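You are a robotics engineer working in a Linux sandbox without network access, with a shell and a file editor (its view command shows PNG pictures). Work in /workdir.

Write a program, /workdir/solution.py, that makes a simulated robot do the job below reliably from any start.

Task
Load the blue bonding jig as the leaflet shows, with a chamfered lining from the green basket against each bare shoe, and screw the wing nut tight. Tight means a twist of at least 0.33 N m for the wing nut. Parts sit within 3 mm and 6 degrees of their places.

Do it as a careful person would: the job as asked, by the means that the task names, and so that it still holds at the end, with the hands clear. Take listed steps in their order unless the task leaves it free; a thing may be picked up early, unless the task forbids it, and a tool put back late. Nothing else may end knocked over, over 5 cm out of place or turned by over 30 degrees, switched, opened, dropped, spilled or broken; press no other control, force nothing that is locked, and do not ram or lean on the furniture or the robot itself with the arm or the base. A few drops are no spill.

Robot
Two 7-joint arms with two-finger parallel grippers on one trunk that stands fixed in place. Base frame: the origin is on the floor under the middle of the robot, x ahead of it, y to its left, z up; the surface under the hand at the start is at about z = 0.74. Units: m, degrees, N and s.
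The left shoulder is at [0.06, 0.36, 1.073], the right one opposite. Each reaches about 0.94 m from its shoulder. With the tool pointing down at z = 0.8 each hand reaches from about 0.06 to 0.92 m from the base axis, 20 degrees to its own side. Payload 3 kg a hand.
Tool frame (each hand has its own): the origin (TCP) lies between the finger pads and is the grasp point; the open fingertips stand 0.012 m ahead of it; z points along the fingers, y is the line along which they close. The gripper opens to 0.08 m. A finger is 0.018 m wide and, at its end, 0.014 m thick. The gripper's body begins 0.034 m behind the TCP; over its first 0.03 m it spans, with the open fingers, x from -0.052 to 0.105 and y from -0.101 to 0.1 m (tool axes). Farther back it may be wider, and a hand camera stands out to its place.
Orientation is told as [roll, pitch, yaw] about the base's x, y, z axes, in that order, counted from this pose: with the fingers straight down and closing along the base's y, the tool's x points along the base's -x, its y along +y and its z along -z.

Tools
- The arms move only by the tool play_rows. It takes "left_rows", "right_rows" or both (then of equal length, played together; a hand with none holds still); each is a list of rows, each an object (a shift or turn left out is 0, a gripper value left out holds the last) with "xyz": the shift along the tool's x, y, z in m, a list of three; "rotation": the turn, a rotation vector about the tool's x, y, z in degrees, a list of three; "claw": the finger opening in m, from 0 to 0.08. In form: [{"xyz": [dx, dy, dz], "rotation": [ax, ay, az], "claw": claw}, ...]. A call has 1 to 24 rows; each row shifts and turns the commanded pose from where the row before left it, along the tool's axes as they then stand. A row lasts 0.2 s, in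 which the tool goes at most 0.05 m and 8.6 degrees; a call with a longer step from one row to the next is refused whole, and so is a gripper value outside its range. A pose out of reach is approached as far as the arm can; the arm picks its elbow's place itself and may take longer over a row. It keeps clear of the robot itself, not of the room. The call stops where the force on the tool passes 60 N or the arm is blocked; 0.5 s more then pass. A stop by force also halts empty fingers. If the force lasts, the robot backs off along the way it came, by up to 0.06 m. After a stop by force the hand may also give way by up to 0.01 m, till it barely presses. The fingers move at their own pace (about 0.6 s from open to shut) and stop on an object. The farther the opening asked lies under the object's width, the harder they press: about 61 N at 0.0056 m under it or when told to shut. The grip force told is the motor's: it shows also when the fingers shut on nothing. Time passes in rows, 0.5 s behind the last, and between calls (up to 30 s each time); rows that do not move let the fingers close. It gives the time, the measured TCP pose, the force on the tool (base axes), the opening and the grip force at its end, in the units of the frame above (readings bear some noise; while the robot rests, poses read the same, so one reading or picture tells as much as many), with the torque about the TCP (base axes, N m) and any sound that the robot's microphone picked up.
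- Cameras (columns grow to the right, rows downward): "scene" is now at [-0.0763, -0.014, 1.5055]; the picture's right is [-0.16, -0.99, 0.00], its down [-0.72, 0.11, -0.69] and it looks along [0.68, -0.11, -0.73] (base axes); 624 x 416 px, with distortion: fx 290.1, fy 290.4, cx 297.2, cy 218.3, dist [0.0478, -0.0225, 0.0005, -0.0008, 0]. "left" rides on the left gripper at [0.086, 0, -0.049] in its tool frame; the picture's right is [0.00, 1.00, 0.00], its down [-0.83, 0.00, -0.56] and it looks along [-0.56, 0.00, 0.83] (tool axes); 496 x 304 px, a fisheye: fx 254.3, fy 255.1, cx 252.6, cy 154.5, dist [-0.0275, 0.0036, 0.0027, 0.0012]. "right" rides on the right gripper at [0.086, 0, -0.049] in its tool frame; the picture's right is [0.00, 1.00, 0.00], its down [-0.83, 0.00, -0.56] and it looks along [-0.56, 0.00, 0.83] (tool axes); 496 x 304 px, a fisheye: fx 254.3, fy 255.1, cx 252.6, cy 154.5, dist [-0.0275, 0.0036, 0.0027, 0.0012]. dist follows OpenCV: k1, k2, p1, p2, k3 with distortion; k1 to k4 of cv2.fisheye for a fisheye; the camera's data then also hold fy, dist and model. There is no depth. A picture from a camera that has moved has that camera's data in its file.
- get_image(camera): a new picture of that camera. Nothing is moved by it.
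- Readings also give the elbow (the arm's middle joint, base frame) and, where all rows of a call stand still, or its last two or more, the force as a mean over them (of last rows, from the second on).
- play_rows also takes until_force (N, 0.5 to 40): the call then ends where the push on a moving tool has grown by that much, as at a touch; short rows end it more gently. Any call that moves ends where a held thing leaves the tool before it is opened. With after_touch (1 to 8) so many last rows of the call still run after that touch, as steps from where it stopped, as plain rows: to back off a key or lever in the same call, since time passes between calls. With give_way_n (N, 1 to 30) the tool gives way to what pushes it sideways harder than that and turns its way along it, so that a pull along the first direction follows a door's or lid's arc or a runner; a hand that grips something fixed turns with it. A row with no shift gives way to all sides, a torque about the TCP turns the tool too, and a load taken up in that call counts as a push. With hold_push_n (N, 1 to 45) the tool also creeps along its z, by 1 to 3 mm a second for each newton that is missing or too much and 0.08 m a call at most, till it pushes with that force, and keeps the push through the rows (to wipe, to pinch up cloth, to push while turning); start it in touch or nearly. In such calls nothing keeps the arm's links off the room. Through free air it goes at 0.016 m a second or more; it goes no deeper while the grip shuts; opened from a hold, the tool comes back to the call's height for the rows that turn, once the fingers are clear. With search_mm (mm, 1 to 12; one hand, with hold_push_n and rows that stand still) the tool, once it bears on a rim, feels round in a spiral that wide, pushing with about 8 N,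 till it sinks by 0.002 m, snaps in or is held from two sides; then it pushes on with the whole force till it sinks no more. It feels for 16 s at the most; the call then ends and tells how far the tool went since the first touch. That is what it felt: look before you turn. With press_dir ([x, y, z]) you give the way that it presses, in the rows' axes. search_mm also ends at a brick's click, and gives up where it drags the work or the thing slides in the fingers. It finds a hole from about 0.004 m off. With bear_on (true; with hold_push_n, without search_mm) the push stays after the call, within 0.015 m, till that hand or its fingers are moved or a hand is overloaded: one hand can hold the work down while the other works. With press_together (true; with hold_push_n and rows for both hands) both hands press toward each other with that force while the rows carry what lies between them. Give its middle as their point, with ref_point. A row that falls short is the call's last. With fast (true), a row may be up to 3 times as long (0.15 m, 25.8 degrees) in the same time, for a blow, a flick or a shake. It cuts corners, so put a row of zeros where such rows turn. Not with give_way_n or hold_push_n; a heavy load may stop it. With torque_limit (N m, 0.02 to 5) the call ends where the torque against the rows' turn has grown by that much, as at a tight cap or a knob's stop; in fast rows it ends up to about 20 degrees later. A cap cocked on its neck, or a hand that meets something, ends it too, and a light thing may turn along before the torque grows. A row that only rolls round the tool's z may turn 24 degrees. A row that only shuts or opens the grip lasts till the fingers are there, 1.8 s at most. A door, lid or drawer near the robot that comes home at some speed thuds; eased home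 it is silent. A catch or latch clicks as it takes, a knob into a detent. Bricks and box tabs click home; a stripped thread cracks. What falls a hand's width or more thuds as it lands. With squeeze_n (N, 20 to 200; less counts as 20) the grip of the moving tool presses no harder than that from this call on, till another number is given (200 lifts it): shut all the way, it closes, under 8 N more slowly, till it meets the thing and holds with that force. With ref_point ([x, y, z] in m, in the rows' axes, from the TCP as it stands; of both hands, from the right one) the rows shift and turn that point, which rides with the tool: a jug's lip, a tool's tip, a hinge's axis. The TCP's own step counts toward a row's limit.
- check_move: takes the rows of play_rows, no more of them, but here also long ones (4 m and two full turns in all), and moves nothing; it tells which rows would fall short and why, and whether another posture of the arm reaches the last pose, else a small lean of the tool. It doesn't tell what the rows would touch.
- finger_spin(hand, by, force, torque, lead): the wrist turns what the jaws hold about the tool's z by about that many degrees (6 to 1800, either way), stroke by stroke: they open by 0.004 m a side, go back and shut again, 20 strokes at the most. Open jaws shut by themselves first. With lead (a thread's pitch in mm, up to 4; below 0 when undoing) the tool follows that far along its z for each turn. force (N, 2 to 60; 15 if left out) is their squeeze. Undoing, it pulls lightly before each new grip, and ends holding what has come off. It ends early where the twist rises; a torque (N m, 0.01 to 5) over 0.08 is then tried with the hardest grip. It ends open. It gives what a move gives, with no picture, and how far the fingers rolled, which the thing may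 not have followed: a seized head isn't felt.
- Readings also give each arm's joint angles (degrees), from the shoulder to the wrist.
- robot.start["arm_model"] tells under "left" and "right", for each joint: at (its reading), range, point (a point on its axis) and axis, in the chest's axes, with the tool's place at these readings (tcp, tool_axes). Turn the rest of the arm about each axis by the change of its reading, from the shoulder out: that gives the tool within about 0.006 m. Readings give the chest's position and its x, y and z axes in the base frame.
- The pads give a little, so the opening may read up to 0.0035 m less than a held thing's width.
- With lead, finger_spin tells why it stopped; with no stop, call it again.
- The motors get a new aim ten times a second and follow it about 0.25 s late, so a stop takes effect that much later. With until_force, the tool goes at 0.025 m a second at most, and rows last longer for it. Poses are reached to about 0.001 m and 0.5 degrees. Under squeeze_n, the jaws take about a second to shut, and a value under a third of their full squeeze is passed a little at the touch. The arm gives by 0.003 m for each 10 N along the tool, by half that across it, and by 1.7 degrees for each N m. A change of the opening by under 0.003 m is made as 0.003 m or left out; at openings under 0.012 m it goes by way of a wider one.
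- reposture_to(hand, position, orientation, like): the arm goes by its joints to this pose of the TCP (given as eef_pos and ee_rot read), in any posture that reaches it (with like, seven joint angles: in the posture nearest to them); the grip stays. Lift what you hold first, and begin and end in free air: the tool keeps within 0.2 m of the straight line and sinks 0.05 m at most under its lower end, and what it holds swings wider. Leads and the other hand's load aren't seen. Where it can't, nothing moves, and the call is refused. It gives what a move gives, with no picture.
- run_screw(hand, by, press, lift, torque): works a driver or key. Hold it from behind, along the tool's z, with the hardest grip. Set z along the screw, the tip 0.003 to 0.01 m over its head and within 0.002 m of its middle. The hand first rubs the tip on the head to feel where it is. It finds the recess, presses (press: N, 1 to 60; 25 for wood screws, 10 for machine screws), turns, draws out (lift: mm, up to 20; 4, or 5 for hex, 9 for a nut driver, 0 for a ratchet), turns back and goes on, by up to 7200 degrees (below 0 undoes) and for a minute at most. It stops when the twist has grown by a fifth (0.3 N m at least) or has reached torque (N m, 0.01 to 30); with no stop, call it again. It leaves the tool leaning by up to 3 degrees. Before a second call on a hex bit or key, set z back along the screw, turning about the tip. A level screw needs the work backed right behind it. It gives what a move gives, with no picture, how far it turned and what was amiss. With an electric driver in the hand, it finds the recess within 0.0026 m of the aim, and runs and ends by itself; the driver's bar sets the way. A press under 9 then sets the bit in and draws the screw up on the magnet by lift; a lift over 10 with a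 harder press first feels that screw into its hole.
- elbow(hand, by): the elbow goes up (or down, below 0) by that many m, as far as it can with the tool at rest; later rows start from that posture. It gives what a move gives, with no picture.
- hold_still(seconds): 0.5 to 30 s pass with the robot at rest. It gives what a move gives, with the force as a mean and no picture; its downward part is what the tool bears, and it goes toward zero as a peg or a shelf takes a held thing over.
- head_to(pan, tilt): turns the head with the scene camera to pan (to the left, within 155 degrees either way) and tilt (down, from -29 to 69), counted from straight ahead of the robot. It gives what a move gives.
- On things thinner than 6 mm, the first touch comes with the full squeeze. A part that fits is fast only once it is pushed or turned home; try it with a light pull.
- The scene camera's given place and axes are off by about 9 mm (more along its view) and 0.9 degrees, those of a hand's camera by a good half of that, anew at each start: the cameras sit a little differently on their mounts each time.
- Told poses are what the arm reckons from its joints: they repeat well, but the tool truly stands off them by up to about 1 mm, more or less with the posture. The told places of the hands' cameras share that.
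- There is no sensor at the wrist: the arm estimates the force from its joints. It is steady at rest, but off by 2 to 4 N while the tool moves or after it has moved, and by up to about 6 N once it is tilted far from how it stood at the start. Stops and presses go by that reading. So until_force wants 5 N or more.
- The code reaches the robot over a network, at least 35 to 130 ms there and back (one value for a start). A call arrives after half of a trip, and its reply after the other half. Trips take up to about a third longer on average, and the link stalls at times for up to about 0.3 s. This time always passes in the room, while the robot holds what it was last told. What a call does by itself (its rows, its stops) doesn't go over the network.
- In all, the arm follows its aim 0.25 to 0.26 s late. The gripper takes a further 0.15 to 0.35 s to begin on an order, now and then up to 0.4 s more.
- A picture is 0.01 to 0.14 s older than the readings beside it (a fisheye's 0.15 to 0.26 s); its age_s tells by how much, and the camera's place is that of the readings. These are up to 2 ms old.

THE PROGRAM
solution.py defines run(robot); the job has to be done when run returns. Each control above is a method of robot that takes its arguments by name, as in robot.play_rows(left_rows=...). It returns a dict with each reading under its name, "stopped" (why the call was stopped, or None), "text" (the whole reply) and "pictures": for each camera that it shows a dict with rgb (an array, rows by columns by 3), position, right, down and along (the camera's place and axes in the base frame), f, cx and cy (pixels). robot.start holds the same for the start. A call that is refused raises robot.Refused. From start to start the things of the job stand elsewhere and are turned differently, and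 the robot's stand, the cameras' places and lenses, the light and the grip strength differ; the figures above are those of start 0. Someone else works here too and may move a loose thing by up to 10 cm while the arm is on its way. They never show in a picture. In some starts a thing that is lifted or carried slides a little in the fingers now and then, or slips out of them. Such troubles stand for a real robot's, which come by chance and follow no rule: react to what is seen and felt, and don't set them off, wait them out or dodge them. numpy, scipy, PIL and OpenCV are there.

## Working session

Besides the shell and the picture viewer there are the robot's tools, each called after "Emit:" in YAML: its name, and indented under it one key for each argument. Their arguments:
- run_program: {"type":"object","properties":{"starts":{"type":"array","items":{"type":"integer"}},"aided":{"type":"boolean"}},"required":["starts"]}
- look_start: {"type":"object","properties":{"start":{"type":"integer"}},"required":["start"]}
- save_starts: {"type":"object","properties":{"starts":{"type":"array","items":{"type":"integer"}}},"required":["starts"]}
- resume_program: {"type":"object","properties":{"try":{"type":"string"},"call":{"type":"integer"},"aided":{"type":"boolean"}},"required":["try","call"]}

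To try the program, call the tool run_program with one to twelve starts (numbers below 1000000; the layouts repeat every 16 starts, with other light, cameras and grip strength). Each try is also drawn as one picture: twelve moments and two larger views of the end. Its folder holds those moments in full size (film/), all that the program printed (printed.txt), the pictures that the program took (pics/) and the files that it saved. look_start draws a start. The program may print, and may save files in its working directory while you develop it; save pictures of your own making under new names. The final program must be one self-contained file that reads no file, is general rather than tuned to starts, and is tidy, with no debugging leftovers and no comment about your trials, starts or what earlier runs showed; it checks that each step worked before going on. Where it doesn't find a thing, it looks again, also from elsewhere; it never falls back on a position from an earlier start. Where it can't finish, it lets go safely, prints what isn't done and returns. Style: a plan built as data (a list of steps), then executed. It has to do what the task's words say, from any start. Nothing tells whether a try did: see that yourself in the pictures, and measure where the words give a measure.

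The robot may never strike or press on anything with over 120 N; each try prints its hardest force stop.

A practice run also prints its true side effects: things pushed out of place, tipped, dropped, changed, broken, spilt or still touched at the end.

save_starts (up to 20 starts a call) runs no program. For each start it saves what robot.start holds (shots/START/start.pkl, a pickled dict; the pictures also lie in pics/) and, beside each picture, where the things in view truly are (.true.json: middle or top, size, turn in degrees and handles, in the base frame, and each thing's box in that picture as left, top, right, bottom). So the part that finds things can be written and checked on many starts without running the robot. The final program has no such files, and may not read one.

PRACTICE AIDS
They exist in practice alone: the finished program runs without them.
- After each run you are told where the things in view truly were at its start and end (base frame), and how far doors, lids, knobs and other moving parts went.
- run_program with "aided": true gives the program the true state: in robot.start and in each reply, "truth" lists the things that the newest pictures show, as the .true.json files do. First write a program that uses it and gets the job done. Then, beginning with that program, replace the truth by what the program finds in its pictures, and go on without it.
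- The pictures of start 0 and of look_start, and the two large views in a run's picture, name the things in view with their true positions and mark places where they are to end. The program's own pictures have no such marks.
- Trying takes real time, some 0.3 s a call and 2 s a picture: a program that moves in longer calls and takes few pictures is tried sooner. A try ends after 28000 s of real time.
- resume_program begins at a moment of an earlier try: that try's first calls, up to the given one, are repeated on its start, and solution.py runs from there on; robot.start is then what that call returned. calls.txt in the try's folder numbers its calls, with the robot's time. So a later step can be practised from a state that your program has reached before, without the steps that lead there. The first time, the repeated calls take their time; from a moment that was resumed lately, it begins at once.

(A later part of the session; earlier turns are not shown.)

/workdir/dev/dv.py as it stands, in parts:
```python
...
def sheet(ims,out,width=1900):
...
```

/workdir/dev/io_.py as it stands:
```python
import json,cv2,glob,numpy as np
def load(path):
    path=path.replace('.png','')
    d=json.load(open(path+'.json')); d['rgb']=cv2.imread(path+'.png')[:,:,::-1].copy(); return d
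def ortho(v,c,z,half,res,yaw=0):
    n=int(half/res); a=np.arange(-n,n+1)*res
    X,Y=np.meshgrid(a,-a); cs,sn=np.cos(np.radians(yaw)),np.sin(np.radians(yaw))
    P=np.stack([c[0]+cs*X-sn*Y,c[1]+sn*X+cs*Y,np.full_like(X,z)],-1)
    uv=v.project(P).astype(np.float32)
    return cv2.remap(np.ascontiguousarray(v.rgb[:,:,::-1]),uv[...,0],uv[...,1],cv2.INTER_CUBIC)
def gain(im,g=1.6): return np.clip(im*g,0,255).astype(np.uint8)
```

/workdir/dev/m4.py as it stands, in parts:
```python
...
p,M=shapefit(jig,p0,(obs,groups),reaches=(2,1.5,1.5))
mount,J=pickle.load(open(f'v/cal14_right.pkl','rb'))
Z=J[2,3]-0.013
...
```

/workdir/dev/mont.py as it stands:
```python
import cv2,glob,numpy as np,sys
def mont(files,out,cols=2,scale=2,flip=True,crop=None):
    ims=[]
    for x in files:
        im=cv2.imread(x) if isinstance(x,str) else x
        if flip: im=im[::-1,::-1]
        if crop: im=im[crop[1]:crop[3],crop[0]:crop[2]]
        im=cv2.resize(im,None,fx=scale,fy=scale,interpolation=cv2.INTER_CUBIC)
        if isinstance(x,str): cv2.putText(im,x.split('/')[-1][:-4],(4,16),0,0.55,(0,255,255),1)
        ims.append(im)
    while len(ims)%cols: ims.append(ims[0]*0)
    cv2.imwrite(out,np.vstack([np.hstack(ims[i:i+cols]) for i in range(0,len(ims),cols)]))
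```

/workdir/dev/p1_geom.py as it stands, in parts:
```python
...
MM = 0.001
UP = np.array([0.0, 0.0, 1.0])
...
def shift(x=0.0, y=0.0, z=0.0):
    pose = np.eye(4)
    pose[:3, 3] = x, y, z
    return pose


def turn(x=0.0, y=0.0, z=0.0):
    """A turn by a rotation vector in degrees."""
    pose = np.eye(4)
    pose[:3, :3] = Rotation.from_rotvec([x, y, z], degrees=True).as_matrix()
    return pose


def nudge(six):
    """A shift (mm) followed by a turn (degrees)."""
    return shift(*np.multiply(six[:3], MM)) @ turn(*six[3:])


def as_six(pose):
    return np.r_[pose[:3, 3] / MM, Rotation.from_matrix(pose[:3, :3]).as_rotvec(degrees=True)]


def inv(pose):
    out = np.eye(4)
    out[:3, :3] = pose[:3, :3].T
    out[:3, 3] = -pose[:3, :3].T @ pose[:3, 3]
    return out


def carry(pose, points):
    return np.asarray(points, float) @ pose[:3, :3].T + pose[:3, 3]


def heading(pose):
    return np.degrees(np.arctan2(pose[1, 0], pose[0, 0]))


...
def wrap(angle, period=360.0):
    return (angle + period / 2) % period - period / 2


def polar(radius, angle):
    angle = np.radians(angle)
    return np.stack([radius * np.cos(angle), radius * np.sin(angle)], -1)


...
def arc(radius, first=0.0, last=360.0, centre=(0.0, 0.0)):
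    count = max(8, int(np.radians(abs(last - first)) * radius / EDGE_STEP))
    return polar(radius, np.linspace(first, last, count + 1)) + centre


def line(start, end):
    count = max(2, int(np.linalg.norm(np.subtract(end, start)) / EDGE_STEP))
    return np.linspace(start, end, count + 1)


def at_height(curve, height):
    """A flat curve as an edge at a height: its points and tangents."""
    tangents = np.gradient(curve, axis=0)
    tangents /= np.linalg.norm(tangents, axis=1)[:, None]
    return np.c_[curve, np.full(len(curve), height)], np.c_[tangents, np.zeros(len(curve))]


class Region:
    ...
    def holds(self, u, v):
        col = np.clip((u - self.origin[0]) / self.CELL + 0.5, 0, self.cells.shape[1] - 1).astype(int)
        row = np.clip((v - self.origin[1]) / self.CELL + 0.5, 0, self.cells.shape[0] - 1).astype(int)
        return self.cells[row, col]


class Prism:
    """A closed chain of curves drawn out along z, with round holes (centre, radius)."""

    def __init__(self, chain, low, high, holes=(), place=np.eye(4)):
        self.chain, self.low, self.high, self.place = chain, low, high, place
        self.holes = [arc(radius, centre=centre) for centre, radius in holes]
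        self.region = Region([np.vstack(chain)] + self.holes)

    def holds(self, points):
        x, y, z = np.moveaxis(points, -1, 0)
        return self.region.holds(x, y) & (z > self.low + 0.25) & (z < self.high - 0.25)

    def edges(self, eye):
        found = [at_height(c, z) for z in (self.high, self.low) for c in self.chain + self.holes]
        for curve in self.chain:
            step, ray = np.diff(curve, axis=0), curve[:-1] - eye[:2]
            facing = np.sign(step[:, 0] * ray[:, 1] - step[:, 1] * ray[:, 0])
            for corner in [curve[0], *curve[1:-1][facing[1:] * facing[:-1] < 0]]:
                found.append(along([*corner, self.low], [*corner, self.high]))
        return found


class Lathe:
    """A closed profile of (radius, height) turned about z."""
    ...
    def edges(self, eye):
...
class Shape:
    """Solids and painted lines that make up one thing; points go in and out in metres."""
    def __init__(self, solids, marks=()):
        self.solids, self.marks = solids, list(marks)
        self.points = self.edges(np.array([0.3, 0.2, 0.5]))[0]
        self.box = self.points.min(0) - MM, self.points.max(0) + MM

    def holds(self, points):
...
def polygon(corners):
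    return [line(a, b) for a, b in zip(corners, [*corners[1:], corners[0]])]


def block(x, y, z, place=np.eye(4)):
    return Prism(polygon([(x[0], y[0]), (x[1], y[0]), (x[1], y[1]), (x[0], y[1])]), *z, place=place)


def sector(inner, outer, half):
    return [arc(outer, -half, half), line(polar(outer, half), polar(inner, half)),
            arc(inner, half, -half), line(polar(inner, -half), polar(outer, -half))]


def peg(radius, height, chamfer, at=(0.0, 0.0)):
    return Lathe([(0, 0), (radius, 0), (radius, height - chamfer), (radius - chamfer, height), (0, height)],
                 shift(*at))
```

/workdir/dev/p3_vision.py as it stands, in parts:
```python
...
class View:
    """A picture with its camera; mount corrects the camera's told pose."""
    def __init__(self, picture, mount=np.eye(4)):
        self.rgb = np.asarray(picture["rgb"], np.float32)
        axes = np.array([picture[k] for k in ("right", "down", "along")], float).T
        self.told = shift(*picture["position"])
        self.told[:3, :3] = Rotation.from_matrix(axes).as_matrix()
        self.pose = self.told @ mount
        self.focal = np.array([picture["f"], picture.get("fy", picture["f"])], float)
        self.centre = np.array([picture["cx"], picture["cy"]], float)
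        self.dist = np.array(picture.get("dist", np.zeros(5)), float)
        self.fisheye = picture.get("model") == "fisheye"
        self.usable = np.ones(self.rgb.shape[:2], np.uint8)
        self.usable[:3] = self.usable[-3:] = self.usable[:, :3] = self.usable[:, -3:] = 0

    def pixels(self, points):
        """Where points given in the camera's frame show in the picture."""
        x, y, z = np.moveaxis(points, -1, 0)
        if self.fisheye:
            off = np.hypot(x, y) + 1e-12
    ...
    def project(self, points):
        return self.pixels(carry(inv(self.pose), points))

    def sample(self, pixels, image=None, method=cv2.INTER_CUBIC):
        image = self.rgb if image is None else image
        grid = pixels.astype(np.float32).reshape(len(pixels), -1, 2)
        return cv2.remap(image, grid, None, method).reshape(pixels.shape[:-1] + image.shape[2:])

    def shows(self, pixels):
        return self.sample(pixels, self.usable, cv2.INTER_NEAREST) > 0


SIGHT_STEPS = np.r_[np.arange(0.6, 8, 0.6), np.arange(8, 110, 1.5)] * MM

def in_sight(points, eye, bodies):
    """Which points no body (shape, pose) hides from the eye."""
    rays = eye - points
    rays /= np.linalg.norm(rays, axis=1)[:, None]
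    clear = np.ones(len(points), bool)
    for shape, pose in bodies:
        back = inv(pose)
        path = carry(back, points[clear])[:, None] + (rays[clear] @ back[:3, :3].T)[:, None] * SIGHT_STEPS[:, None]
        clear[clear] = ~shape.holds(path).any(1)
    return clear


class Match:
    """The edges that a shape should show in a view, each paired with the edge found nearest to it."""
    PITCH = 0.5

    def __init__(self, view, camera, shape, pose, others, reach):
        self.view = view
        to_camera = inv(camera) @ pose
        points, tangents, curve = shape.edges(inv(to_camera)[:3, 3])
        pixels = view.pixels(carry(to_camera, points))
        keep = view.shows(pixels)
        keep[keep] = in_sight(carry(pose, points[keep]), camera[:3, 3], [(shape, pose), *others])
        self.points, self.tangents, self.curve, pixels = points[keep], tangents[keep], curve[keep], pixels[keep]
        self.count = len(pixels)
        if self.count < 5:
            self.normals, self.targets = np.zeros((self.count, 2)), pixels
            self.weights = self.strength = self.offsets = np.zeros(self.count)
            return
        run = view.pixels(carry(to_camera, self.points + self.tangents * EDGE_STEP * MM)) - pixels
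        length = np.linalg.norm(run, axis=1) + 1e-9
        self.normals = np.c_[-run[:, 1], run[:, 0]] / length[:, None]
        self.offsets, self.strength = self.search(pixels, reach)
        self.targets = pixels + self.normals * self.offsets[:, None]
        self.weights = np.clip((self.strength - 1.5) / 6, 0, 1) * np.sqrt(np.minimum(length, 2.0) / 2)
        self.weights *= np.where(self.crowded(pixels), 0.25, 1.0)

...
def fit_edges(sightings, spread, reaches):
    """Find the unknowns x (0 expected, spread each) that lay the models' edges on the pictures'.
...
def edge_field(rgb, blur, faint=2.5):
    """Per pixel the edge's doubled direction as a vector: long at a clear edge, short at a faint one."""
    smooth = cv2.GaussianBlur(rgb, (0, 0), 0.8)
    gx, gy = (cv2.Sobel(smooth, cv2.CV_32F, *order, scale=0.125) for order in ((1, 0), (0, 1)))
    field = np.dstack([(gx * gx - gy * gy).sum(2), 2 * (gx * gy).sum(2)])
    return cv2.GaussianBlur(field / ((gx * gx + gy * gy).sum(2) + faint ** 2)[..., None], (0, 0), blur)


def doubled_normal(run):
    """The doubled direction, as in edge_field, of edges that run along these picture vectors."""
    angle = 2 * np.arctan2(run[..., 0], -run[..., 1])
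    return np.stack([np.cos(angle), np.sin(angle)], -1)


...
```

Emit:
run_program:
  starts: [14]
  aided: true

```text
start 14: the program ran to its end; ended at 100 s after 37 calls; force stops 0; side effects: none; picture: runs/009_start14/film.png
truly, at the start (base frame, m): clamp ring middle [0.592, -0.239, 0.749], turned -45.0 degrees; spreader cone middle [0.617, 0.044, 0.755], turned 65.0 degrees; chamfered lining middle [0.444, 0.215, 0.755], turned -5.0 degrees; bare clutch shoe middle [0.424, -0.167, 0.752], turned -89.0 degrees; chamfered lining middle [0.499, 0.226, 0.755], turned 2.0 degrees; bare clutch shoe middle [0.349, -0.213, 0.752], turned -1.0 degrees; chamfered lining middle [0.554, 0.217, 0.755], turned 9.0 degrees; bare clutch shoe middle [0.437, -0.274, 0.752], turned 135.0 degrees; thick washer middle [0.371, -0.075, 0.756], turned 96.0 degrees; wing nut middle [0.64, -0.086, 0.753], turned -50.0 degrees; washer rest middle [0.371, -0.075, 0.748], turned -84.0 degrees; green basket middle [0.5, 0.221, 0.78], turned 1.0 degrees; red-taped bundle middle [0.471, -0.367, 0.752], turned 77.0 degrees; leaflet middle [0.811, 0.084, 0.874], turned -94.0 degrees; blue-taped bundle middle [0.591, -0.421, 0.752], turned -101.0 degrees
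truly, at the end (base frame, m): clamp ring middle [0.592, -0.239, 0.749], turned -45.0 degrees; spreader cone middle [0.617, 0.044, 0.755], turned 65.0 degrees; chamfered lining middle [0.444, 0.215, 0.755], turned -5.0 degrees; bare clutch shoe middle [0.424, -0.167, 0.752], turned -89.0 degrees; chamfered lining middle [0.499, 0.226, 0.755], turned 2.0 degrees; bare clutch shoe middle [0.349, -0.213, 0.752], turned -1.0 degrees; chamfered lining middle [0.554, 0.217, 0.755], turned 9.0 degrees; bare clutch shoe middle [0.437, -0.274, 0.752], turned 135.0 degrees; thick washer middle [0.371, -0.075, 0.756], turned 96.0 degrees; wing nut middle [0.64, -0.086, 0.753], turned -50.0 degrees; green basket middle [0.5, 0.221, 0.78], turned 1.0 degrees; washer rest middle [0.371, -0.075, 0.748], turned -84.0 degrees; leaflet middle [0.811, 0.084, 0.874], turned -94.0 degrees; red-taped bundle middle [0.471, -0.367, 0.752], turned 77.0 degrees
truly, parts that move: brown mailer left inner wall turns from 90 (shut) to 0 (open) degrees: 0 at the start, 0 to 0 on the way, 0 at the end; brown mailer left wall top turns from 90 (shut) to 0 (open) degrees: 0 at the start, 0 to 0 on the way, 0 at the end; brown mailer left outer wall turns from 90 (shut) to 0 (open) degrees: 0 at the start, 0 to 0 on the way, 0 at the end; brown mailer left front ear turns from 90 (shut) to 0 (open) degrees: -0 at the start, -0 to -0 on the way, -0 at the end; brown mailer front wall turns from 90 (shut) to 0 (open) degrees: 0 at the start, 0 to 0 on the way, 0 at the end
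right [0.5, 0, 0.87] [120.0, -280.0] [29.5, 21.1, 9.8, 123.4, -6.0, 36.0, 43.7]
    120.0 None [0.5003, 0.0009, 0.8705] [-0.1, 0.0, -120.0] [107.5, 59.6, -75.3, 117.9, 67.5, 64.5, 118.8] [0.0509, -0.0659, 1.2151]
    back [101.2, 44.9, -64.9, 119.5, 53.8, 52.5, 4.6] [0.0851, -0.1029, 1.2719]
    -280.0 None [0.4999, -0.0004, 0.8696] [0.0, 0.0, -79.9] [-19.9, 41.0, 61.3, 120.1, -49.3, 49.3, -208.8] [0.3069, -0.373, 1.286]
    back [25.2, 21.2, 14.0, 123.5, -8.7, 35.9, 45.6] [0.2219, -0.261, 1.3391]
right [0.66, 0.03, 0.87] [100.0, -270.0] [24.3, 43.6, 10.9, 84.9, -9.5, 52.7, 38.1]
right [0.5, 0.2, 0.87] [90.0, -290.0] [41.6, 42.8, 12.9, 86.5, -11.2, 52.2, 58.1]
right [0.4, -0.2, 0.87] [100.0, -230.0] [15.0, -4.3, 10.7, 160.6, 2.2, 23.4, 23.4]
left [0.5, 0, 0.87] [290.0, -80.0] [21.1, 21.7, 18.3, 123.2, -11.2, 36.9, 47.2]
    290.0 None [0.4976, -0.0004, 0.8708] [-0.1, -0.2, 69.9] [-30.1, 63.8, 77.9, 118.1, -71.3, 68.2, -208.5] [0.3521, 0.4362, 1.197]
    back [-7.3, 29.9, 47.0, 122.0, -32.9, 41.6, 62.0] [0.2721, 0.3261, 1.319]
    -80.0 None [0.4984, -0.0003, 0.8706] [0.2, 0.1, 80.3] [40.9, 20.5, -1.5, 123.6, 1.2, 36.1, 118.8] [0.2031, 0.2389, 1.3401]
    back [28.1, 20.8, 11.3, 123.7, -7.1, 36.1, 44.0] [0.218, 0.2569, 1.3399]
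left [0.66, 0.03, 0.87] [270.0, -110.0] [21.6, 37.8, 8.2, 94.8, -6.2, 48.2, 32.6]
    270.0 None [0.6603, 0.0324, 0.8687] [0.1, -0.1, 90.6] [-21.4, 67.2, 69.6, 90.5, -65.9, 71.2, -208.6] [0.3699, 0.399, 1.169]
    back [-2.0, 44.4, 36.8, 93.7, -31.5, 52.6, 47.1] [0.3299, 0.3199, 1.252]
    -110.0 None [0.66, 0.0308, 0.8688] [0.1, 0.0, 110.5] [62.5, 46.4, -41.1, 93.2, 36.0, 54.3, 119.0] [0.234, 0.144, 1.2461]
    back [47.2, 39.8, -21.8, 94.3, 18.2, 49.7, 18.4] [0.26, 0.1889, 1.2671]
left [0.5, 0.2, 0.87] [230.0, -140.0] [51.9, 9.0, -30.6, 143.8, 10.1, 28.6, 12.9]
left [0.4, -0.2, 0.87] [300.0, -90.0] [74.3, 34.3, -17.2, 102.5, 13.2, 45.5, 50.9]
[0.4495, 0.1507, 0.999] [0.2, 0.2, 0.0]
[0.4497, 0.1498, 0.9999] [0.0, 0.1, -90.2]
```

```bash
cd /workdir; d=$(ls -d runs/*|tail -1); head -12 $d/printed.txt; ls $d/pics
```

```text
right [0.5, 0, 0.87] [120.0, -280.0] [29.5, 21.1, 9.8, 123.4, -6.0, 36.0, 43.7]
    120.0 None [0.5003, 0.0009, 0.8705] [-0.1, 0.0, -120.0] [107.5, 59.6, -75.3, 117.9, 67.5, 64.5, 118.8] [0.0509, -0.0659, 1.2151]
    back [101.2, 44.9, -64.9, 119.5, 53.8, 52.5, 4.6] [0.0851, -0.1029, 1.2719]
    -280.0 None [0.4999, -0.0004, 0.8696] [0.0, 0.0, -79.9] [-19.9, 41.0, 61.3, 120.1, -49.3, 49.3, -208.8] [0.3069, -0.373, 1.286]
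    back [25.2, 21.2, 14.0, 123.5, -8.7, 35.9, 45.6] [0.2219, -0.261, 1.3391]
right [0.66, 0.03, 0.87] [100.0, -270.0] [24.3, 43.6, 10.9, 84.9, -9.5, 52.7, 38.1]
right [0.5, 0.2, 0.87] [90.0, -290.0] [41.6, 42.8, 12.9, 86.5, -11.2, 52.2, 58.1]
right [0.4, -0.2, 0.87] [100.0, -230.0] [15.0, -4.3, 10.7, 160.6, 2.2, 23.4, 23.4]
left [0.5, 0, 0.87] [290.0, -80.0] [21.1, 21.7, 18.3, 123.2, -11.2, 36.9, 47.2]
    290.0 None [0.4976, -0.0004, 0.8708] [-0.1, -0.2, 69.9] [-30.1, 63.8, 77.9, 118.1, -71.3, 68.2, -208.5] [0.3521, 0.4362, 1.197]
    back [-7.3, 29.9, 47.0, 122.0, -32.9, 41.6, 62.0] [0.2721, 0.3261, 1.319]
    -80.0 None [0.4984, -0.0003, 0.8706] [0.2, 0.1, 80.3] [40.9, 20.5, -1.5, 123.6, 1.2, 36.1, 118.8] [0.2031, 0.2389, 1.3401]
000_left.json
000_left.png
000_right.json
000_right.png
000_scene.json
000_scene.png
047_right.json
047_right.png
051_right.json
051_right.png
```

```bash
cd /workdir; cat > dev/m5.py <<'EOF'
import sys; sys.path.insert(0,'dev')
from shapefit import *
ims=[]
mr,_=pickle.load(open(f'v/cal14_right.pkl','rb'))
for n,T,ax in (('047_right',shift(0.4495,0.1507,0.999)@turn(y=180),0),('051_right',shift(0.4497,0.1498,0.9999)@turn(z=-90.2)@turn(y=180),1)):
    v=View(load('runs/009_start14/pics/'+n),mr)
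    A,Z=np.meshgrid(np.arange(-130,130,0.33333),np.arange(-200,20,0.33333))
    P=np.stack([A,A*0,Z] if ax==0 else [A*0,A,Z],-1)*MM
    im=gain(v.sample(v.project(carry(T,P)))[...,::-1],1.0).copy()
    for y in range(-120,130,20): cv2.line(im,(390+y*3,0),(390+y*3,700),(0,255,255),1); cv2.putText(im,str(y),(390+y*3,12),0,0.45,(0,0,255))
    for z in range(-180,20,20): cv2.line(im,(0,600+z*3),(800,600+z*3),(0,255,255),1); cv2.putText(im,str(z),(0,598+z*3),0,0.45,(0,0,255))
    ims.append(im)
sheet(ims,'v/a.png')
EOF
python3 dev/m5.py
```

```text
(no output)
```

View /workdir/v/a.png

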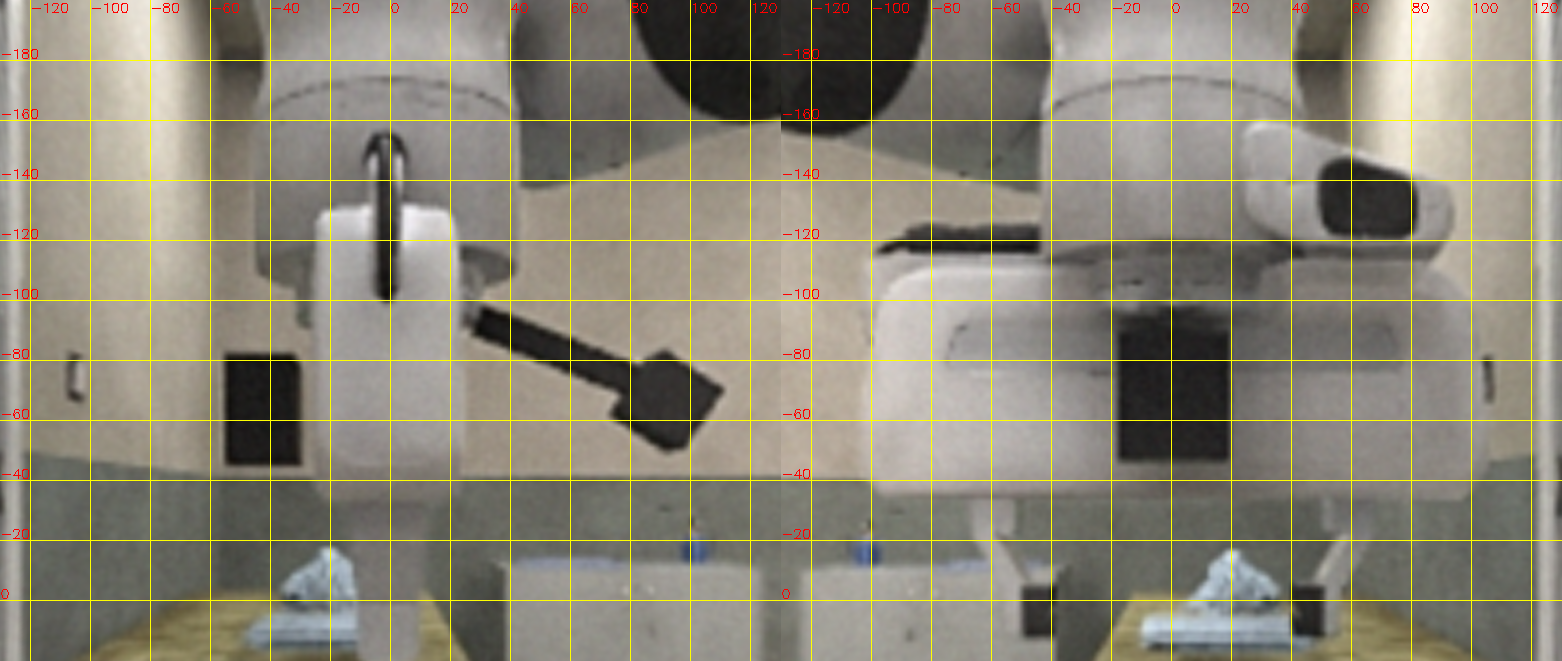

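```bash
cd /workdir; cat > dev/p2_models.py <<'EOF'


# ---------------------------------------------------------------- the things of the job

PLATE, PLATE_THICK, STUD_HEIGHT, SHOE_HEIGHT = 74.0, 13.0, 51.2, 19.5
STATIONS = (60.0, 180.0, 300.0)
PIN_CIRCLE, BUSH_ANGLE, HOLE_ANGLE = 38.25, -40.0, 30.0

JIG = Shape(
    [block((-PLATE, PLATE), (-PLATE, PLATE), (-PLATE_THICK, 0)), peg(4.9, STUD_HEIGHT, 1.2, 3.9)]
    + [peg(3.77, 16.1, 3.0, 2.5, polar(PIN_CIRCLE, a + BUSH_ANGLE)) for a in STATIONS]
    + [peg(3.7, 12.3, 2.5, 2.5, polar(PIN_CIRCLE, a + HOLE_ANGLE)) for a in STATIONS]
    + [Prism(sector(49.7, 54.1, 22.8), 0, 4.8, place=turn(z=a - 60)) for a in STATIONS]
    + [Prism(sector(49.8, 53.1, 21.3), 4.8, 8.0, place=turn(z=a - 60)) for a in STATIONS]
    + [Lathe([(0, 0), (5.2, 0), (5.2, 3.2), (0, 3.2)], shift(x, y)) for x in (-65, 65) for y in (-65, 65)])
BUSH, HOLE = polar(PIN_CIRCLE, BUSH_ANGLE), polar(PIN_CIRCLE, HOLE_ANGLE)
SHOE = Shape([Prism(sector(26.0, 48.6, 51.5), 0, SHOE_HEIGHT, [(BUSH, 4.25), (HOLE, 4.42)])],
             [at_height(arc(6.06, centre=BUSH), SHOE_HEIGHT)])
RING = Shape([Lathe([(54.7, 0), (60.4, 0), (60.4, 13.5), (55.1, 13.5)])])
LINING = Shape([Prism(sector(50.0, 54.0, 33.0), 0, 19.6)])
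CONE = Shape([Lathe([(5.4, 0), (19.8, 0), (25.0, 13.0), (28.7, 13.0), (28.7, 16.0), (14.9, 17.0), (14.9, 25.9),
                     (5.4, 25.9)])])
WASHER = Shape([Lathe([(5.4, 0), (14.9, 0), (14.9, 3.5), (5.4, 3.5)])])
WING = polygon([(9, 1.4), (17, 4.1), (24.3, 13), (24.3, 19), (21.5, 22.2), (16.6, 22.2), (9, 11)])
NUT = Shape([Lathe([(5.2, 0), (10.3, 0), (10.3, 10.3), (5.2, 10.3)])]
            + [Prism(WING, -1.9, 1.9, place=turn(z=a) @ turn(x=90)) for a in (0, 180)])
REST = Shape([block((-22, 22), (-22, 22), (0, 3)), block((-22, 22), (-8, 8), (3, 12))])
BASKET = Shape([Prism(rounded(147, 100, 28), 70, 76, [rounded(139, 92, 21)])])

ACROSS = turn(z=90) @ turn(x=90)
FINGER = Shape([Prism(polygon([(0, 11), (0, -5), (8.5, -5), (8.5, 11)]), -8.5, 8.5, place=ACROSS),
                Prism(polygon([(8.5, 11), (8.5, -5), (18, -21), (12, -21), (12, -36), (25.5, -36), (25.5, -21),
                               (13.5, -5), (13.5, 11)]), -9, 9, place=ACROSS)])
EOF
python3 - <<'EOF'
s=open('/workdir/dev/p1_geom.py').read()
s=s.replace('''def peg(radius, height, chamfer, at=(0.0, 0.0)):
    return Lathe([(0, 0), (radius, 0), (radius, height - chamfer), (radius - chamfer, height), (0, height)],
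                 shift(*at))
''','''def rounded(half_x, half_y, radius):
    """The chain round a rectangle with round corners."""
    corners = [arc(radius, 90 * i, 90 * i + 90, (sx * (half_x - radius), sy * (half_y - radius)))
               for i, (sx, sy) in enumerate([(1, 1), (-1, 1), (-1, -1), (1, -1)])]
    return [c for a, b in zip(corners, corners[1:] + corners[:1]) for c in (a, line(a[-1], b[0]))]


def peg(radius, height, taper, tip, at=(0.0, 0.0)):
    return Lathe([(0, 0), (radius, 0), (radius, height - taper), (tip, height), (0, height)], shift(*at))
''')
s=s.replace("with round holes (centre, radius).","with holes given as chains.")
s=s.replace("self.holes = [arc(radius, centre=centre) for centre, radius in holes]","self.holes = [np.vstack([curve[:-1] for curve in hole]) for hole in holes]")
s=s.replace('''        self.box = self.points.min(0) - MM, self.points.max(0) + MM
''','''        self.box = np.array([self.points.min(0) - MM, self.points.max(0) + MM])
        self.middle = self.box.mean(0)
        cells = np.stack(np.meshgrid(*(np.arange(a, b, 2.5 * MM) for a, b in self.box.T)), -1).reshape(-1, 3)
        cells = cells[self.holds(cells)]
        skin = [~self.holds(cells + 2.5 * MM * way) for way in np.vstack([np.eye(3), -np.eye(3)])]
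        self.cloud = np.vstack([self.points[::2], cells[np.any(skin, 0)][::3]])
''')
open('/workdir/dev/p1_geom.py','w').write(s)
s=open('/workdir/dev/p2_models.py').read()
s=s.replace("[(BUSH, 4.25), (HOLE, 4.42)])],","[[arc(4.25, centre=BUSH)], [arc(4.42, centre=HOLE)]])],")
open('/workdir/dev/p2_models.py','w').write(s)
s=open('/workdir/dev/p3_vision.py').read()
a=s.index('def in_sight'); b=s.index('class Match')
s=s[:a]+'''def in_sight(points, eye, bodies):
    """Which points no body (shape, pose) hides from the eye."""
    clear = np.ones(len(points), bool)
    for shape, pose in bodies:
        starts = carry(inv(pose), points)
        rays = carry(inv(pose), eye) - starts
        rays = rays / np.linalg.norm(rays, axis=1)[:, None] + 1e-12
        planes = (shape.box[:, None] - starts) / rays
        entry, leave = np.maximum(planes.min(0).max(1), 0), planes.max(0).min(1)
        test = clear & (entry < leave)
        path = starts[test, None] + rays[test, None] * (entry[test, None] + SIGHT_STEPS)[..., None]
        clear[test] = ~shape.holds(path).any(1)
    return clear


'''+s[b:]
s=s.replace('''        self.usable[:3] = self.usable[-3:] = self.usable[:, :3] = self.usable[:, -3:] = 0
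''','''        self.usable[:3] = self.usable[-3:] = self.usable[:, :3] = self.usable[:, -3:] = 0
        if self.fisheye:
            rows, cols = np.indices(self.usable.shape)
            self.usable[np.hypot(cols - self.centre[0], rows - self.centre[1]) > 0.95 * self.focal[0]] = 0
        self.fingers = []
''')
s=s.replace("[(shape, pose), *others])\n        self.points","[(shape, pose), *others])\n        self.points")
open('/workdir/dev/p3_vision.py','w').write(s)
EOF
cat > dev/p4_find.py <<'EOF'


# ---------------------------------------------------------------- finding things

class Map:
    """A square of cells on the table, rows along the base's y and columns along its x."""

    def __init__(self, centre, half, cell):
        self.cell = cell
        steps = np.arange(-round(half / cell), round(half / cell) + 1) * cell
        self.xy = np.stack(np.meshgrid(centre[0] + steps, centre[1] + steps), -1)

    def picture(self, view, height):
        """The view laid on a level plane, and where it shows that plane."""
        pixels = view.project(np.dstack([self.xy, np.full(self.xy.shape[:2], height)]))
        return view.sample(pixels, method=cv2.INTER_LINEAR), view.shows(pixels)

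    def place(self, col_row):
        return self.xy[0, 0] + np.asarray(col_row, float) * self.cell


def tints(rgb, grey):
    """Brightness, yellowness (blue below 0) and redness (green below 0) against a grey, as logarithms."""
    r, g, b = np.moveaxis(np.log((np.maximum(rgb, 0) + 4) / (grey + 4)), -1, 0)
    return np.stack([(r + g + b) / 3, (r + g) / 2 - b, r - g], -1)


def tinted_map(view, area, height):
    image, shown = area.picture(view, height)
    image = cv2.GaussianBlur(image, (0, 0), 1.2)
    return tints(image, np.median(image[shown], 0) if shown.any() else 1.0) * shown[..., None]


def find_blue_plate(view, area, height):
    """The pose of the largest filled square of blue (its heading modulo 90 degrees), or None."""
    light, yellow, red = np.moveaxis(tinted_map(view, area, height), -1, 0)
    blue = np.clip(-yellow - red / 2 - np.abs(red) / 2, -0.1, 0.45).astype(np.float32)
    size = round(1.6 * PLATE * MM / area.cell)
    filled = cv2.blur(blue, (size, size))
    row, col = np.unravel_index(filled.argmax(), filled.shape)
    if filled[row, col] < 0.1:
        return None
    mask = cv2.morphologyEx((blue > 0.55 * filled[row, col]).astype(np.uint8), cv2.MORPH_OPEN, np.ones((3, 3)))
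    mask[np.linalg.norm(area.xy - area.xy[row, col], axis=2) > 0.13] = 0
    mask = cv2.morphologyEx(mask, cv2.MORPH_CLOSE, np.ones((size // 6, size // 6)))
    outlines = cv2.findContours(mask, cv2.RETR_EXTERNAL, cv2.CHAIN_APPROX_NONE)[0]
    if not outlines:
        return None
    middle, sides, angle = cv2.minAreaRect(max(outlines, key=cv2.contourArea))
    if not all(0.12 < side * area.cell < 0.18 for side in sides):
        return None
    return shift(*area.place(middle), height) @ turn(z=wrap(angle, 90))


def find_boards(view, area, table, beyond):
    """Clouds of points for the white boards that lean back behind the work."""
    light, yellow, red = np.moveaxis(tinted_map(view, area, table), -1, 0)
    white = ((light > 0.5) & (np.abs(yellow) < 0.25) & (np.abs(red) < 0.17)).astype(np.uint8)
    white = cv2.morphologyEx(white, cv2.MORPH_OPEN, np.ones((7, 7)))
    white = cv2.morphologyEx(white, cv2.MORPH_CLOSE, np.ones((5, 5)))
    foot, clouds = view.pose[:2, 3], []
    for outline in cv2.findContours(white, cv2.RETR_EXTERNAL, cv2.CHAIN_APPROX_SIMPLE)[0]:
        hull = area.place(cv2.approxPolyDP(cv2.convexHull(outline), 3, True)[:, 0]) - foot
        if cv2.contourArea(outline) * area.cell ** 2 < 0.012 or np.linalg.norm(hull, axis=1).min() < beyond:
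            continue
        bearings = np.arctan2(hull[:, 1], hull[:, 0])
        front = np.argmax(bearings - np.roll(bearings, -1))
        start, end = hull[front] + foot, hull[(front + 1) % len(hull)] + foot
        length = np.linalg.norm(end - start)
        run = (end - start) / length
        back = np.array([-run[1], run[0]])
        clouds.append([[*(start + s * run + 0.42 * h * back), table + h]
                       for s in np.arange(-0.02, length + 0.03, 0.012) for h in np.arange(0, 0.28, 0.012)])
    return [np.array(cloud) for cloud in clouds]


def scan(view, area, shape, rest, height, yaws, count):
    """The places where the shape's outline, seen from above, best fits the view: [(score, pose)]."""
    eye = carry(rest, shape.middle) + 10 * UP
    points, tangents, _ = shape.edges(carry(inv(rest), eye))
    points, tangents = carry(rest, points), tangents @ rest[:3, :3].T
    keep = in_sight(points, eye, [(shape, rest)]) & (np.abs(tangents[:, 2]) < 0.9)
    points, tangents = points[keep], tangents[keep]
    flat = cKDTree(points[:, :2]).query_ball_point(points[:, :2], 0.7 * MM)
    keep = np.array([points[near, 2].max() < z + MM for near, z in zip(flat, points[:, 2])])
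    middle = np.r_[eye[:2], 0]
    points, tangents = points[keep] - middle, tangents[keep]
    reach = int(np.linalg.norm(points[:, :2], axis=1).max() / area.cell) + 2
    layers = np.round((points[:, 2].max() - points[:, 2]) / (7 * MM))
    scores = np.zeros((len(yaws),) + area.xy.shape[:2], np.float32)
    for layer in np.unique(layers):
        image, shown = area.picture(view, height + points[layers == layer, 2].mean())
        field = edge_field(image, 1.0) * cv2.erode(shown.astype(np.uint8), np.ones((7, 7)))[..., None]
        for score, yaw in zip(scores, yaws):
            cols, rows = np.round(carry(turn(z=yaw), points[layers == layer])[:, :2] / area.cell).astype(int).T
            kernel = np.zeros((2 * reach + 1, 2 * reach + 1, 2), np.float32)
            np.add.at(kernel, (rows + reach, cols + reach), doubled_normal(carry(turn(z=yaw), tangents[layers == layer])))
            score += sum(cv2.filter2D(field[..., i], -1, kernel[..., i], borderType=cv2.BORDER_CONSTANT) for i in (0, 1))
    best, found = scores.max(0) / len(points), []
    for _ in range(count):
        at = np.unravel_index(best.argmax(), best.shape)
        pose = shift(*area.xy[at], height) @ turn(z=yaws[scores[:, at[0], at[1]].argmax()]) @ shift(*-middle) @ rest
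        found.append((float(best[at]), pose))
        best[np.linalg.norm(area.xy - area.xy[at], axis=2) < 0.015] = -1
    return found


def about(point, motion):
    """A motion given in the base's axes, made about a point."""
    return shift(*point) @ motion @ shift(*-np.asarray(point))


def refine(view, shape, pose, others, spread, reaches=(3, 2, 1.5)):
    """Fit one thing in one view; spread is its freedom in the base's axes. Returns its pose and the match."""
    middle = carry(pose, shape.middle)
    moved = lambda x: about(middle, nudge(x)) @ pose
    x, (match,) = fit_edges(lambda x: [(view, view.pose, shape, moved(x), [*others, *view.fingers])], spread, reaches)
    return moved(x), match
EOF
cat > dev/p5_hand.py <<'EOF'


# ---------------------------------------------------------------- the hands

DOWN = turn(y=180)
FINGERTIP, OPEN = 12.0, 80.0
FINGER_BOXES = np.array([[(-9, 0, -6), (9, 14, 12)], [(-10, 8, -14), (10, 20, -6)], [(-10.5, 11, -36), (10.5, 26, -14)]])
BODY_BOXES = np.array([[(-19, -102, -116), (19, 102, -34)], [(-31, -80, -105), (31, 80, -70)],
                       [(-53, -18, -82), (-28, 18, -44)], [(72, -14, -84), (110, 14, -49)],
                       [(25, -6, -98), (80, 6, -68)], [(-50, -50, -280), (50, 90, -105)]])
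STRIDE, LOADED_STRIDE, NEAR_STRIDE, CREEP, SWING = 40.0, 25.0, 10.0, 1.7, 8.0
TOUCH = 7.0


class Trouble(Exception):
    """An attempt that has to be given up and made anew."""


def tool_pose(point, yaw, pitch=0.0, roll=0.0):
    return shift(*point) @ turn(z=yaw) @ turn(y=pitch) @ turn(x=roll) @ DOWN


def raised(pose, by):
    return shift(z=by * MM) @ pose


def yaw_and_tilt(pose):
    """A tool's orientation as a heading and a tilt (rotation vector) from pointing down at that heading."""
    level = pose @ DOWN
    yaw = np.degrees(np.arctan2(level[1, 0] - level[0, 1], level[0, 0] + level[1, 1]))
    return yaw, as_six(turn(z=-yaw) @ level)[3:]


def hand_boxes(opening):
    finger = FINGER_BOXES + [0, opening / 2, 0]
    return np.concatenate([finger, np.sort(finger * [1, -1, 1], 1), BODY_BOXES]) * MM


def lowest(pose, opening):
    """The height of the hand's lowest corner."""
    return pose[2, 3] + (hand_boxes(opening) * pose[2, :3]).min(1).sum(1).min()


def room(pose, opening, clouds):
    """The least gap (mm) that the hand leaves to the clouds (points, margin), less their margins."""
    boxes, back, gap = hand_boxes(opening), inv(pose), 50.0
    for points, margin in clouds:
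        points = carry(back, points)
        points = points[np.all((points > boxes.min((0, 1)) - 0.05) & (points < boxes.max((0, 1)) + 0.03), 1)]
        if len(points):
            beyond = np.maximum(boxes[:, :1] - points, points - boxes[:, 1:])
            away = np.linalg.norm(np.maximum(beyond, 0), axis=2) + np.minimum(beyond.max(2), 0)
            gap = min(gap, away.min() / MM - margin)
    return gap


class Hand:
    """One arm: its readings, the pose it was last told to take (aim), its camera and its moves."""

    def __init__(self, robot, side):
        self.robot, self.side, self.sign = robot, side, 1 if side == "left" else -1
        start = robot.start
        self.shoulder = np.add(start["chest position"], start["arm_model"][side]["point"][1])
        self.read(start)
        self.aim = self.pose
        self.camera = inv(self.pose) @ View(start["pictures"][side]).told
        self.mount, self.calibrated, self.parked = np.eye(4), False, False

    def read(self, reply):
        roll, pitch, yaw = reply[self.side + "_ee_rot"]
        self.pose = tool_pose(reply[self.side + "_eef_pos"], yaw, pitch, roll)
        self.opening = reply[self.side + "_grip_width"] / MM
        self.force = np.array(reply[self.side + "_ft_force"])

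    def stretch(self, pose):
        """The distance from the shoulder to the wrist."""
        axis = pose[:3, 2]
        flange = pose[:3, 3] - 0.207 * axis - self.shoulder
        return np.hypot(flange @ axis, np.linalg.norm(flange - (flange @ axis) * axis) - 0.088)

    def bearing(self, point):
        return np.degrees(np.arctan2(point[1] - self.shoulder[1], point[0] - self.shoulder[0]))

    def twist(self, pose):
        """The tool's heading against the arm's, counted from the middle of the wrist's range."""
        return wrap(yaw_and_tilt(pose)[0] - self.bearing(pose[:3, 3] - 0.207 * pose[:3, 2]) + 55 * self.sign)

    def strain(self, pose):
        """How awkward a pose is for this arm; infinite out of its reach."""
        stretch, twist = self.stretch(pose), abs(self.twist(pose))
        if not 0.225 < stretch < 0.712 or twist > 174:
            return np.inf
        return 60 * max(stretch - 0.66, 0.28 - stretch, 0) + 0.15 * max(twist - 145, 0) + 0.004 * twist

    def path(self, start, goal, stride):
        """The poses, one a row, from start to goal; the heading goes round the way that the wrist allows."""
        (yaw, tilt), (end_yaw, end_tilt) = yaw_and_tilt(start), yaw_and_tilt(goal)
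        swing = wrap(end_yaw - yaw)
        if abs(swing) > 25:
            free = self.twist(goal) - self.twist(start) + self.bearing(goal[:3, 3]) - self.bearing(start[:3, 3])
            swing += 360 * round((free - swing) / 360)
        way = goal[:3, 3] - start[:3, 3]
        count = int(max(np.linalg.norm(way) / (stride * MM), np.hypot(swing, np.linalg.norm(end_tilt - tilt)) / SWING)) + 1
        return [shift(*(start[:3, 3] + part * way)) @ turn(z=yaw + part * swing)
                @ turn(*(tilt + part * (end_tilt - tilt))) @ DOWN for part in np.arange(1, count + 1) / count]

    def play(self, poses, opening=None, **options):
        """Play the poses as rows; returns why they were stopped, or None."""
        self.parked = False
        for first in range(0, len(poses), 24):
            rows = []
            for pose in poses[first:first + 24]:
                step, self.aim = as_six(inv(self.aim) @ pose), pose
                rows.append({"xyz": (step[:3] * MM).tolist(), "rotation": step[3:].tolist()})
                if opening is not None:
                    rows[-1]["claw"] = float(np.clip(opening, 0, OPEN) * MM)
            reply = self.robot.play_rows(**{self.side + "_rows": rows}, **options)
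            self.read(reply)
            if reply["stopped"]:
                self.aim = self.pose
                return reply["stopped"]
        off = as_six(inv(self.aim) @ self.pose)
        if np.linalg.norm(off[:3]) > 5 or np.linalg.norm(off[3:]) > 3:
            self.aim = self.pose
            return "the arm fell short"
        return None

    def move(self, *goals, stride=STRIDE, opening=None):
        """Go through free air by straight lines, coming to rest at each goal."""
        poses = [self.aim]
        for goal in goals:
            if np.abs(as_six(inv(poses[-1]) @ goal)).max() > 0.05:
                poses += self.path(poses[-1], goal, stride) + [goal]
        stopped = self.play(poses[1:] or poses, opening)
        if stopped:
            raise Trouble(f"the {self.side} arm was held up: {stopped}")

    def trim(self, goal, within=0.35):
        """Take up what the arm's dead band leaves between its reading and the goal."""
        for _ in range(3):
            off = as_six(inv(self.pose) @ goal)
            if np.hypot(*off[:2]) < within and abs(off[2]) < 2 * within and np.abs(off[3:]).max() < 1.2 * within:
                return
            self.move(self.aim @ nudge(0.8 * off), stride=NEAR_STRIDE)

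    def lower(self, by, until=TOUCH, opening=None):
        """Creep straight down; returns how much of the way (mm) is left where something was touched."""
        end = self.pose[2, 3] - by * MM
        stopped = self.play(self.path(self.aim, raised(self.aim, -by), CREEP), opening, until_force=until)
        return (self.pose[2, 3] - end) / MM if stopped else 0.0

    def grip(self, opening, **options):
        self.play([self.aim], opening, **options)

    def fingers(self, tool):
        return [(FINGER, tool @ turn(z=side) @ shift(y=self.opening * MM / 2)) for side in (0, 180)]

    def look(self):
        view = View(self.robot.get_image(camera=self.side)["pictures"][self.side], self.mount)
        view.tool = view.told @ inv(self.camera)
        view.fingers = self.fingers(view.tool)
        return view

    def looking_at(self, target, distance, yaw, pitch):
        """The tool's pose with the target straight before its camera."""
        pose = tool_pose((0, 0, 0), yaw, pitch)
        return shift(*(target - carry(pose @ self.camera @ self.mount, (0, 0, distance)))) @ pose
EOF
cat > dev/t2.py <<'EOF'
def run(robot):
    import pickle
    np.set_printoptions(precision=1,suppress=True,linewidth=170)
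    H={s:Hand(robot,s) for s in ('left','right')}
    for h in H.values(): h.move(tool_pose((0.30,0.66*h.sign,1.08),50*h.sign))
    v=View(robot.get_image(camera='scene')['pictures']['scene'])
    J=find_blue_plate(v,Map((0.6,0),0.6,0.003),0.753)
    boards=find_boards(v,Map(J[:2,3],0.6,0.003),0.74,np.linalg.norm(J[:2,3]-v.pose[:2,3]))
    clouds=[(b,10) for b in boards]
    out={'J':J,'views':[]}
    def shot(h,tag,t,d,yaws,pitches):
        best=min(((h.strain(p)+abs(y-yaws[0])*0.05+abs(pi-pitches[0])*0.3+(np.inf if room(p,80,clouds)<5 or lowest(p,80)<0.825 else 0),i,p) for i,(y,pi) in enumerate(itertools.product(yaws,pitches)) for p in [h.looking_at(t,d,h.bearing(t)+y,pi)]))
        if not np.isfinite(best[0]): print('none',tag); return
        try: h.move(best[2])
        except Trouble as e: print(tag,e); return
        r=robot.get_image(camera=h.side); out['views'].append((h.side,tag,r['pictures'][h.side],h.camera,h.opening))
    for h in (H['right'],H['left']):
        if h.stretch(tool_pose(J[:3,3]+[0,0,0.03],0))>0.71: continue
        c=J[:3,3]+[0,0,0.01]
        shot(h,'jig',c,0.21,[0,30,-30,60,-60],[25,15,5,-5])
        for y,p in ((-75,22),(0,-15),(75,22),(75,-5)): shot(h,'jig',c,0.17,[y,y*0.7,y*0.4],[p,p-10,p-20])
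        if h.side=='right':
            for o in ((0.1,-0.05),(0,-0.2),(-0.1,-0.08)): shot(h,'survey',carry(J,[*o,-0.013]),0.30,[0,30,-30,60,-60],[20,10,0,-10,-20])
        if h.side=='left' or J[1,3]<-0.2:
            for y,p,d in ((0,15,0.3),(-60,5,0.19),(20,0,0.19)): shot(h,'basket',carry(J,[0,0.19,0]),d,[y,y+20,y-20],[p,p-10,p-20])
        h.move(raised(h.aim,50),tool_pose((0.30,0.66*h.sign,1.08),50*h.sign))
    pickle.dump(out,open('data.pkl','wb'))
EOF
cat dev/p[0-9]*_*.py dev/t2.py > solution.py
cat > dev/m6.py <<'EOF'
import sys; sys.path.insert(0,'dev')
from dv import *
ims=[]
for s in range(16):
    v=View(load(f'shots/{s}/pics/000_scene'))
    J=find_blue_plate(v,Map((0.6,0),0.6,0.003),0.753); print(s,as_six(J) if J is not None else None)
    boards=find_boards(v,Map(J[:2,3],0.6,0.003),0.74,np.linalg.norm(J[:2,3]-v.pose[:2,3]))
    im=v.rgb[...,::-1].astype(np.uint8).copy()
    for b in boards:
        for p in v.project(b)[::3]: cv2.circle(im,tuple(p.astype(int)),1,(0,0,255),-1)
    ims.append(im[20:300,90:490])
mont(ims,'v/a.png',4,1,flip=False)
EOF
python3 dev/m6.py
```

```text
0 [671.24 -62.58 753.     0.     0.    42.51]
1 [718.41  37.11 753.     0.     0.   -40.1 ]
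2 [507.  45. 753.   0.   0.   0.]
3 [517.5  -9.  753.    0.    0.    0. ]
4 [509.76   5.53 753.     0.     0.     2.49]
5 [594.13   7.39 753.     0.     0.     4.76]
6 [645.  30. 753.   0.   0. -45.]
7 [663.75   6.75 753.     0.     0.   -45.  ]
8 [617.73 -26.84 753.     0.     0.    41.01]
9 [ 518.17 -378.68  753.      0.      0.      3.69]
10 [648.75  83.25 753.     0.     0.   -45.  ]
11 [588.06  13.92 753.     0.     0.    36.87]
12 [685.68 -45.02 753.     0.     0.    37.87]
13 [655.96  90.49 753.     0.     0.   -43.6 ]
14 [484.5  -7.5 753.    0.    0.    0. ]
15 [672.   25.5 753.    0.    0.  -45. ]
```

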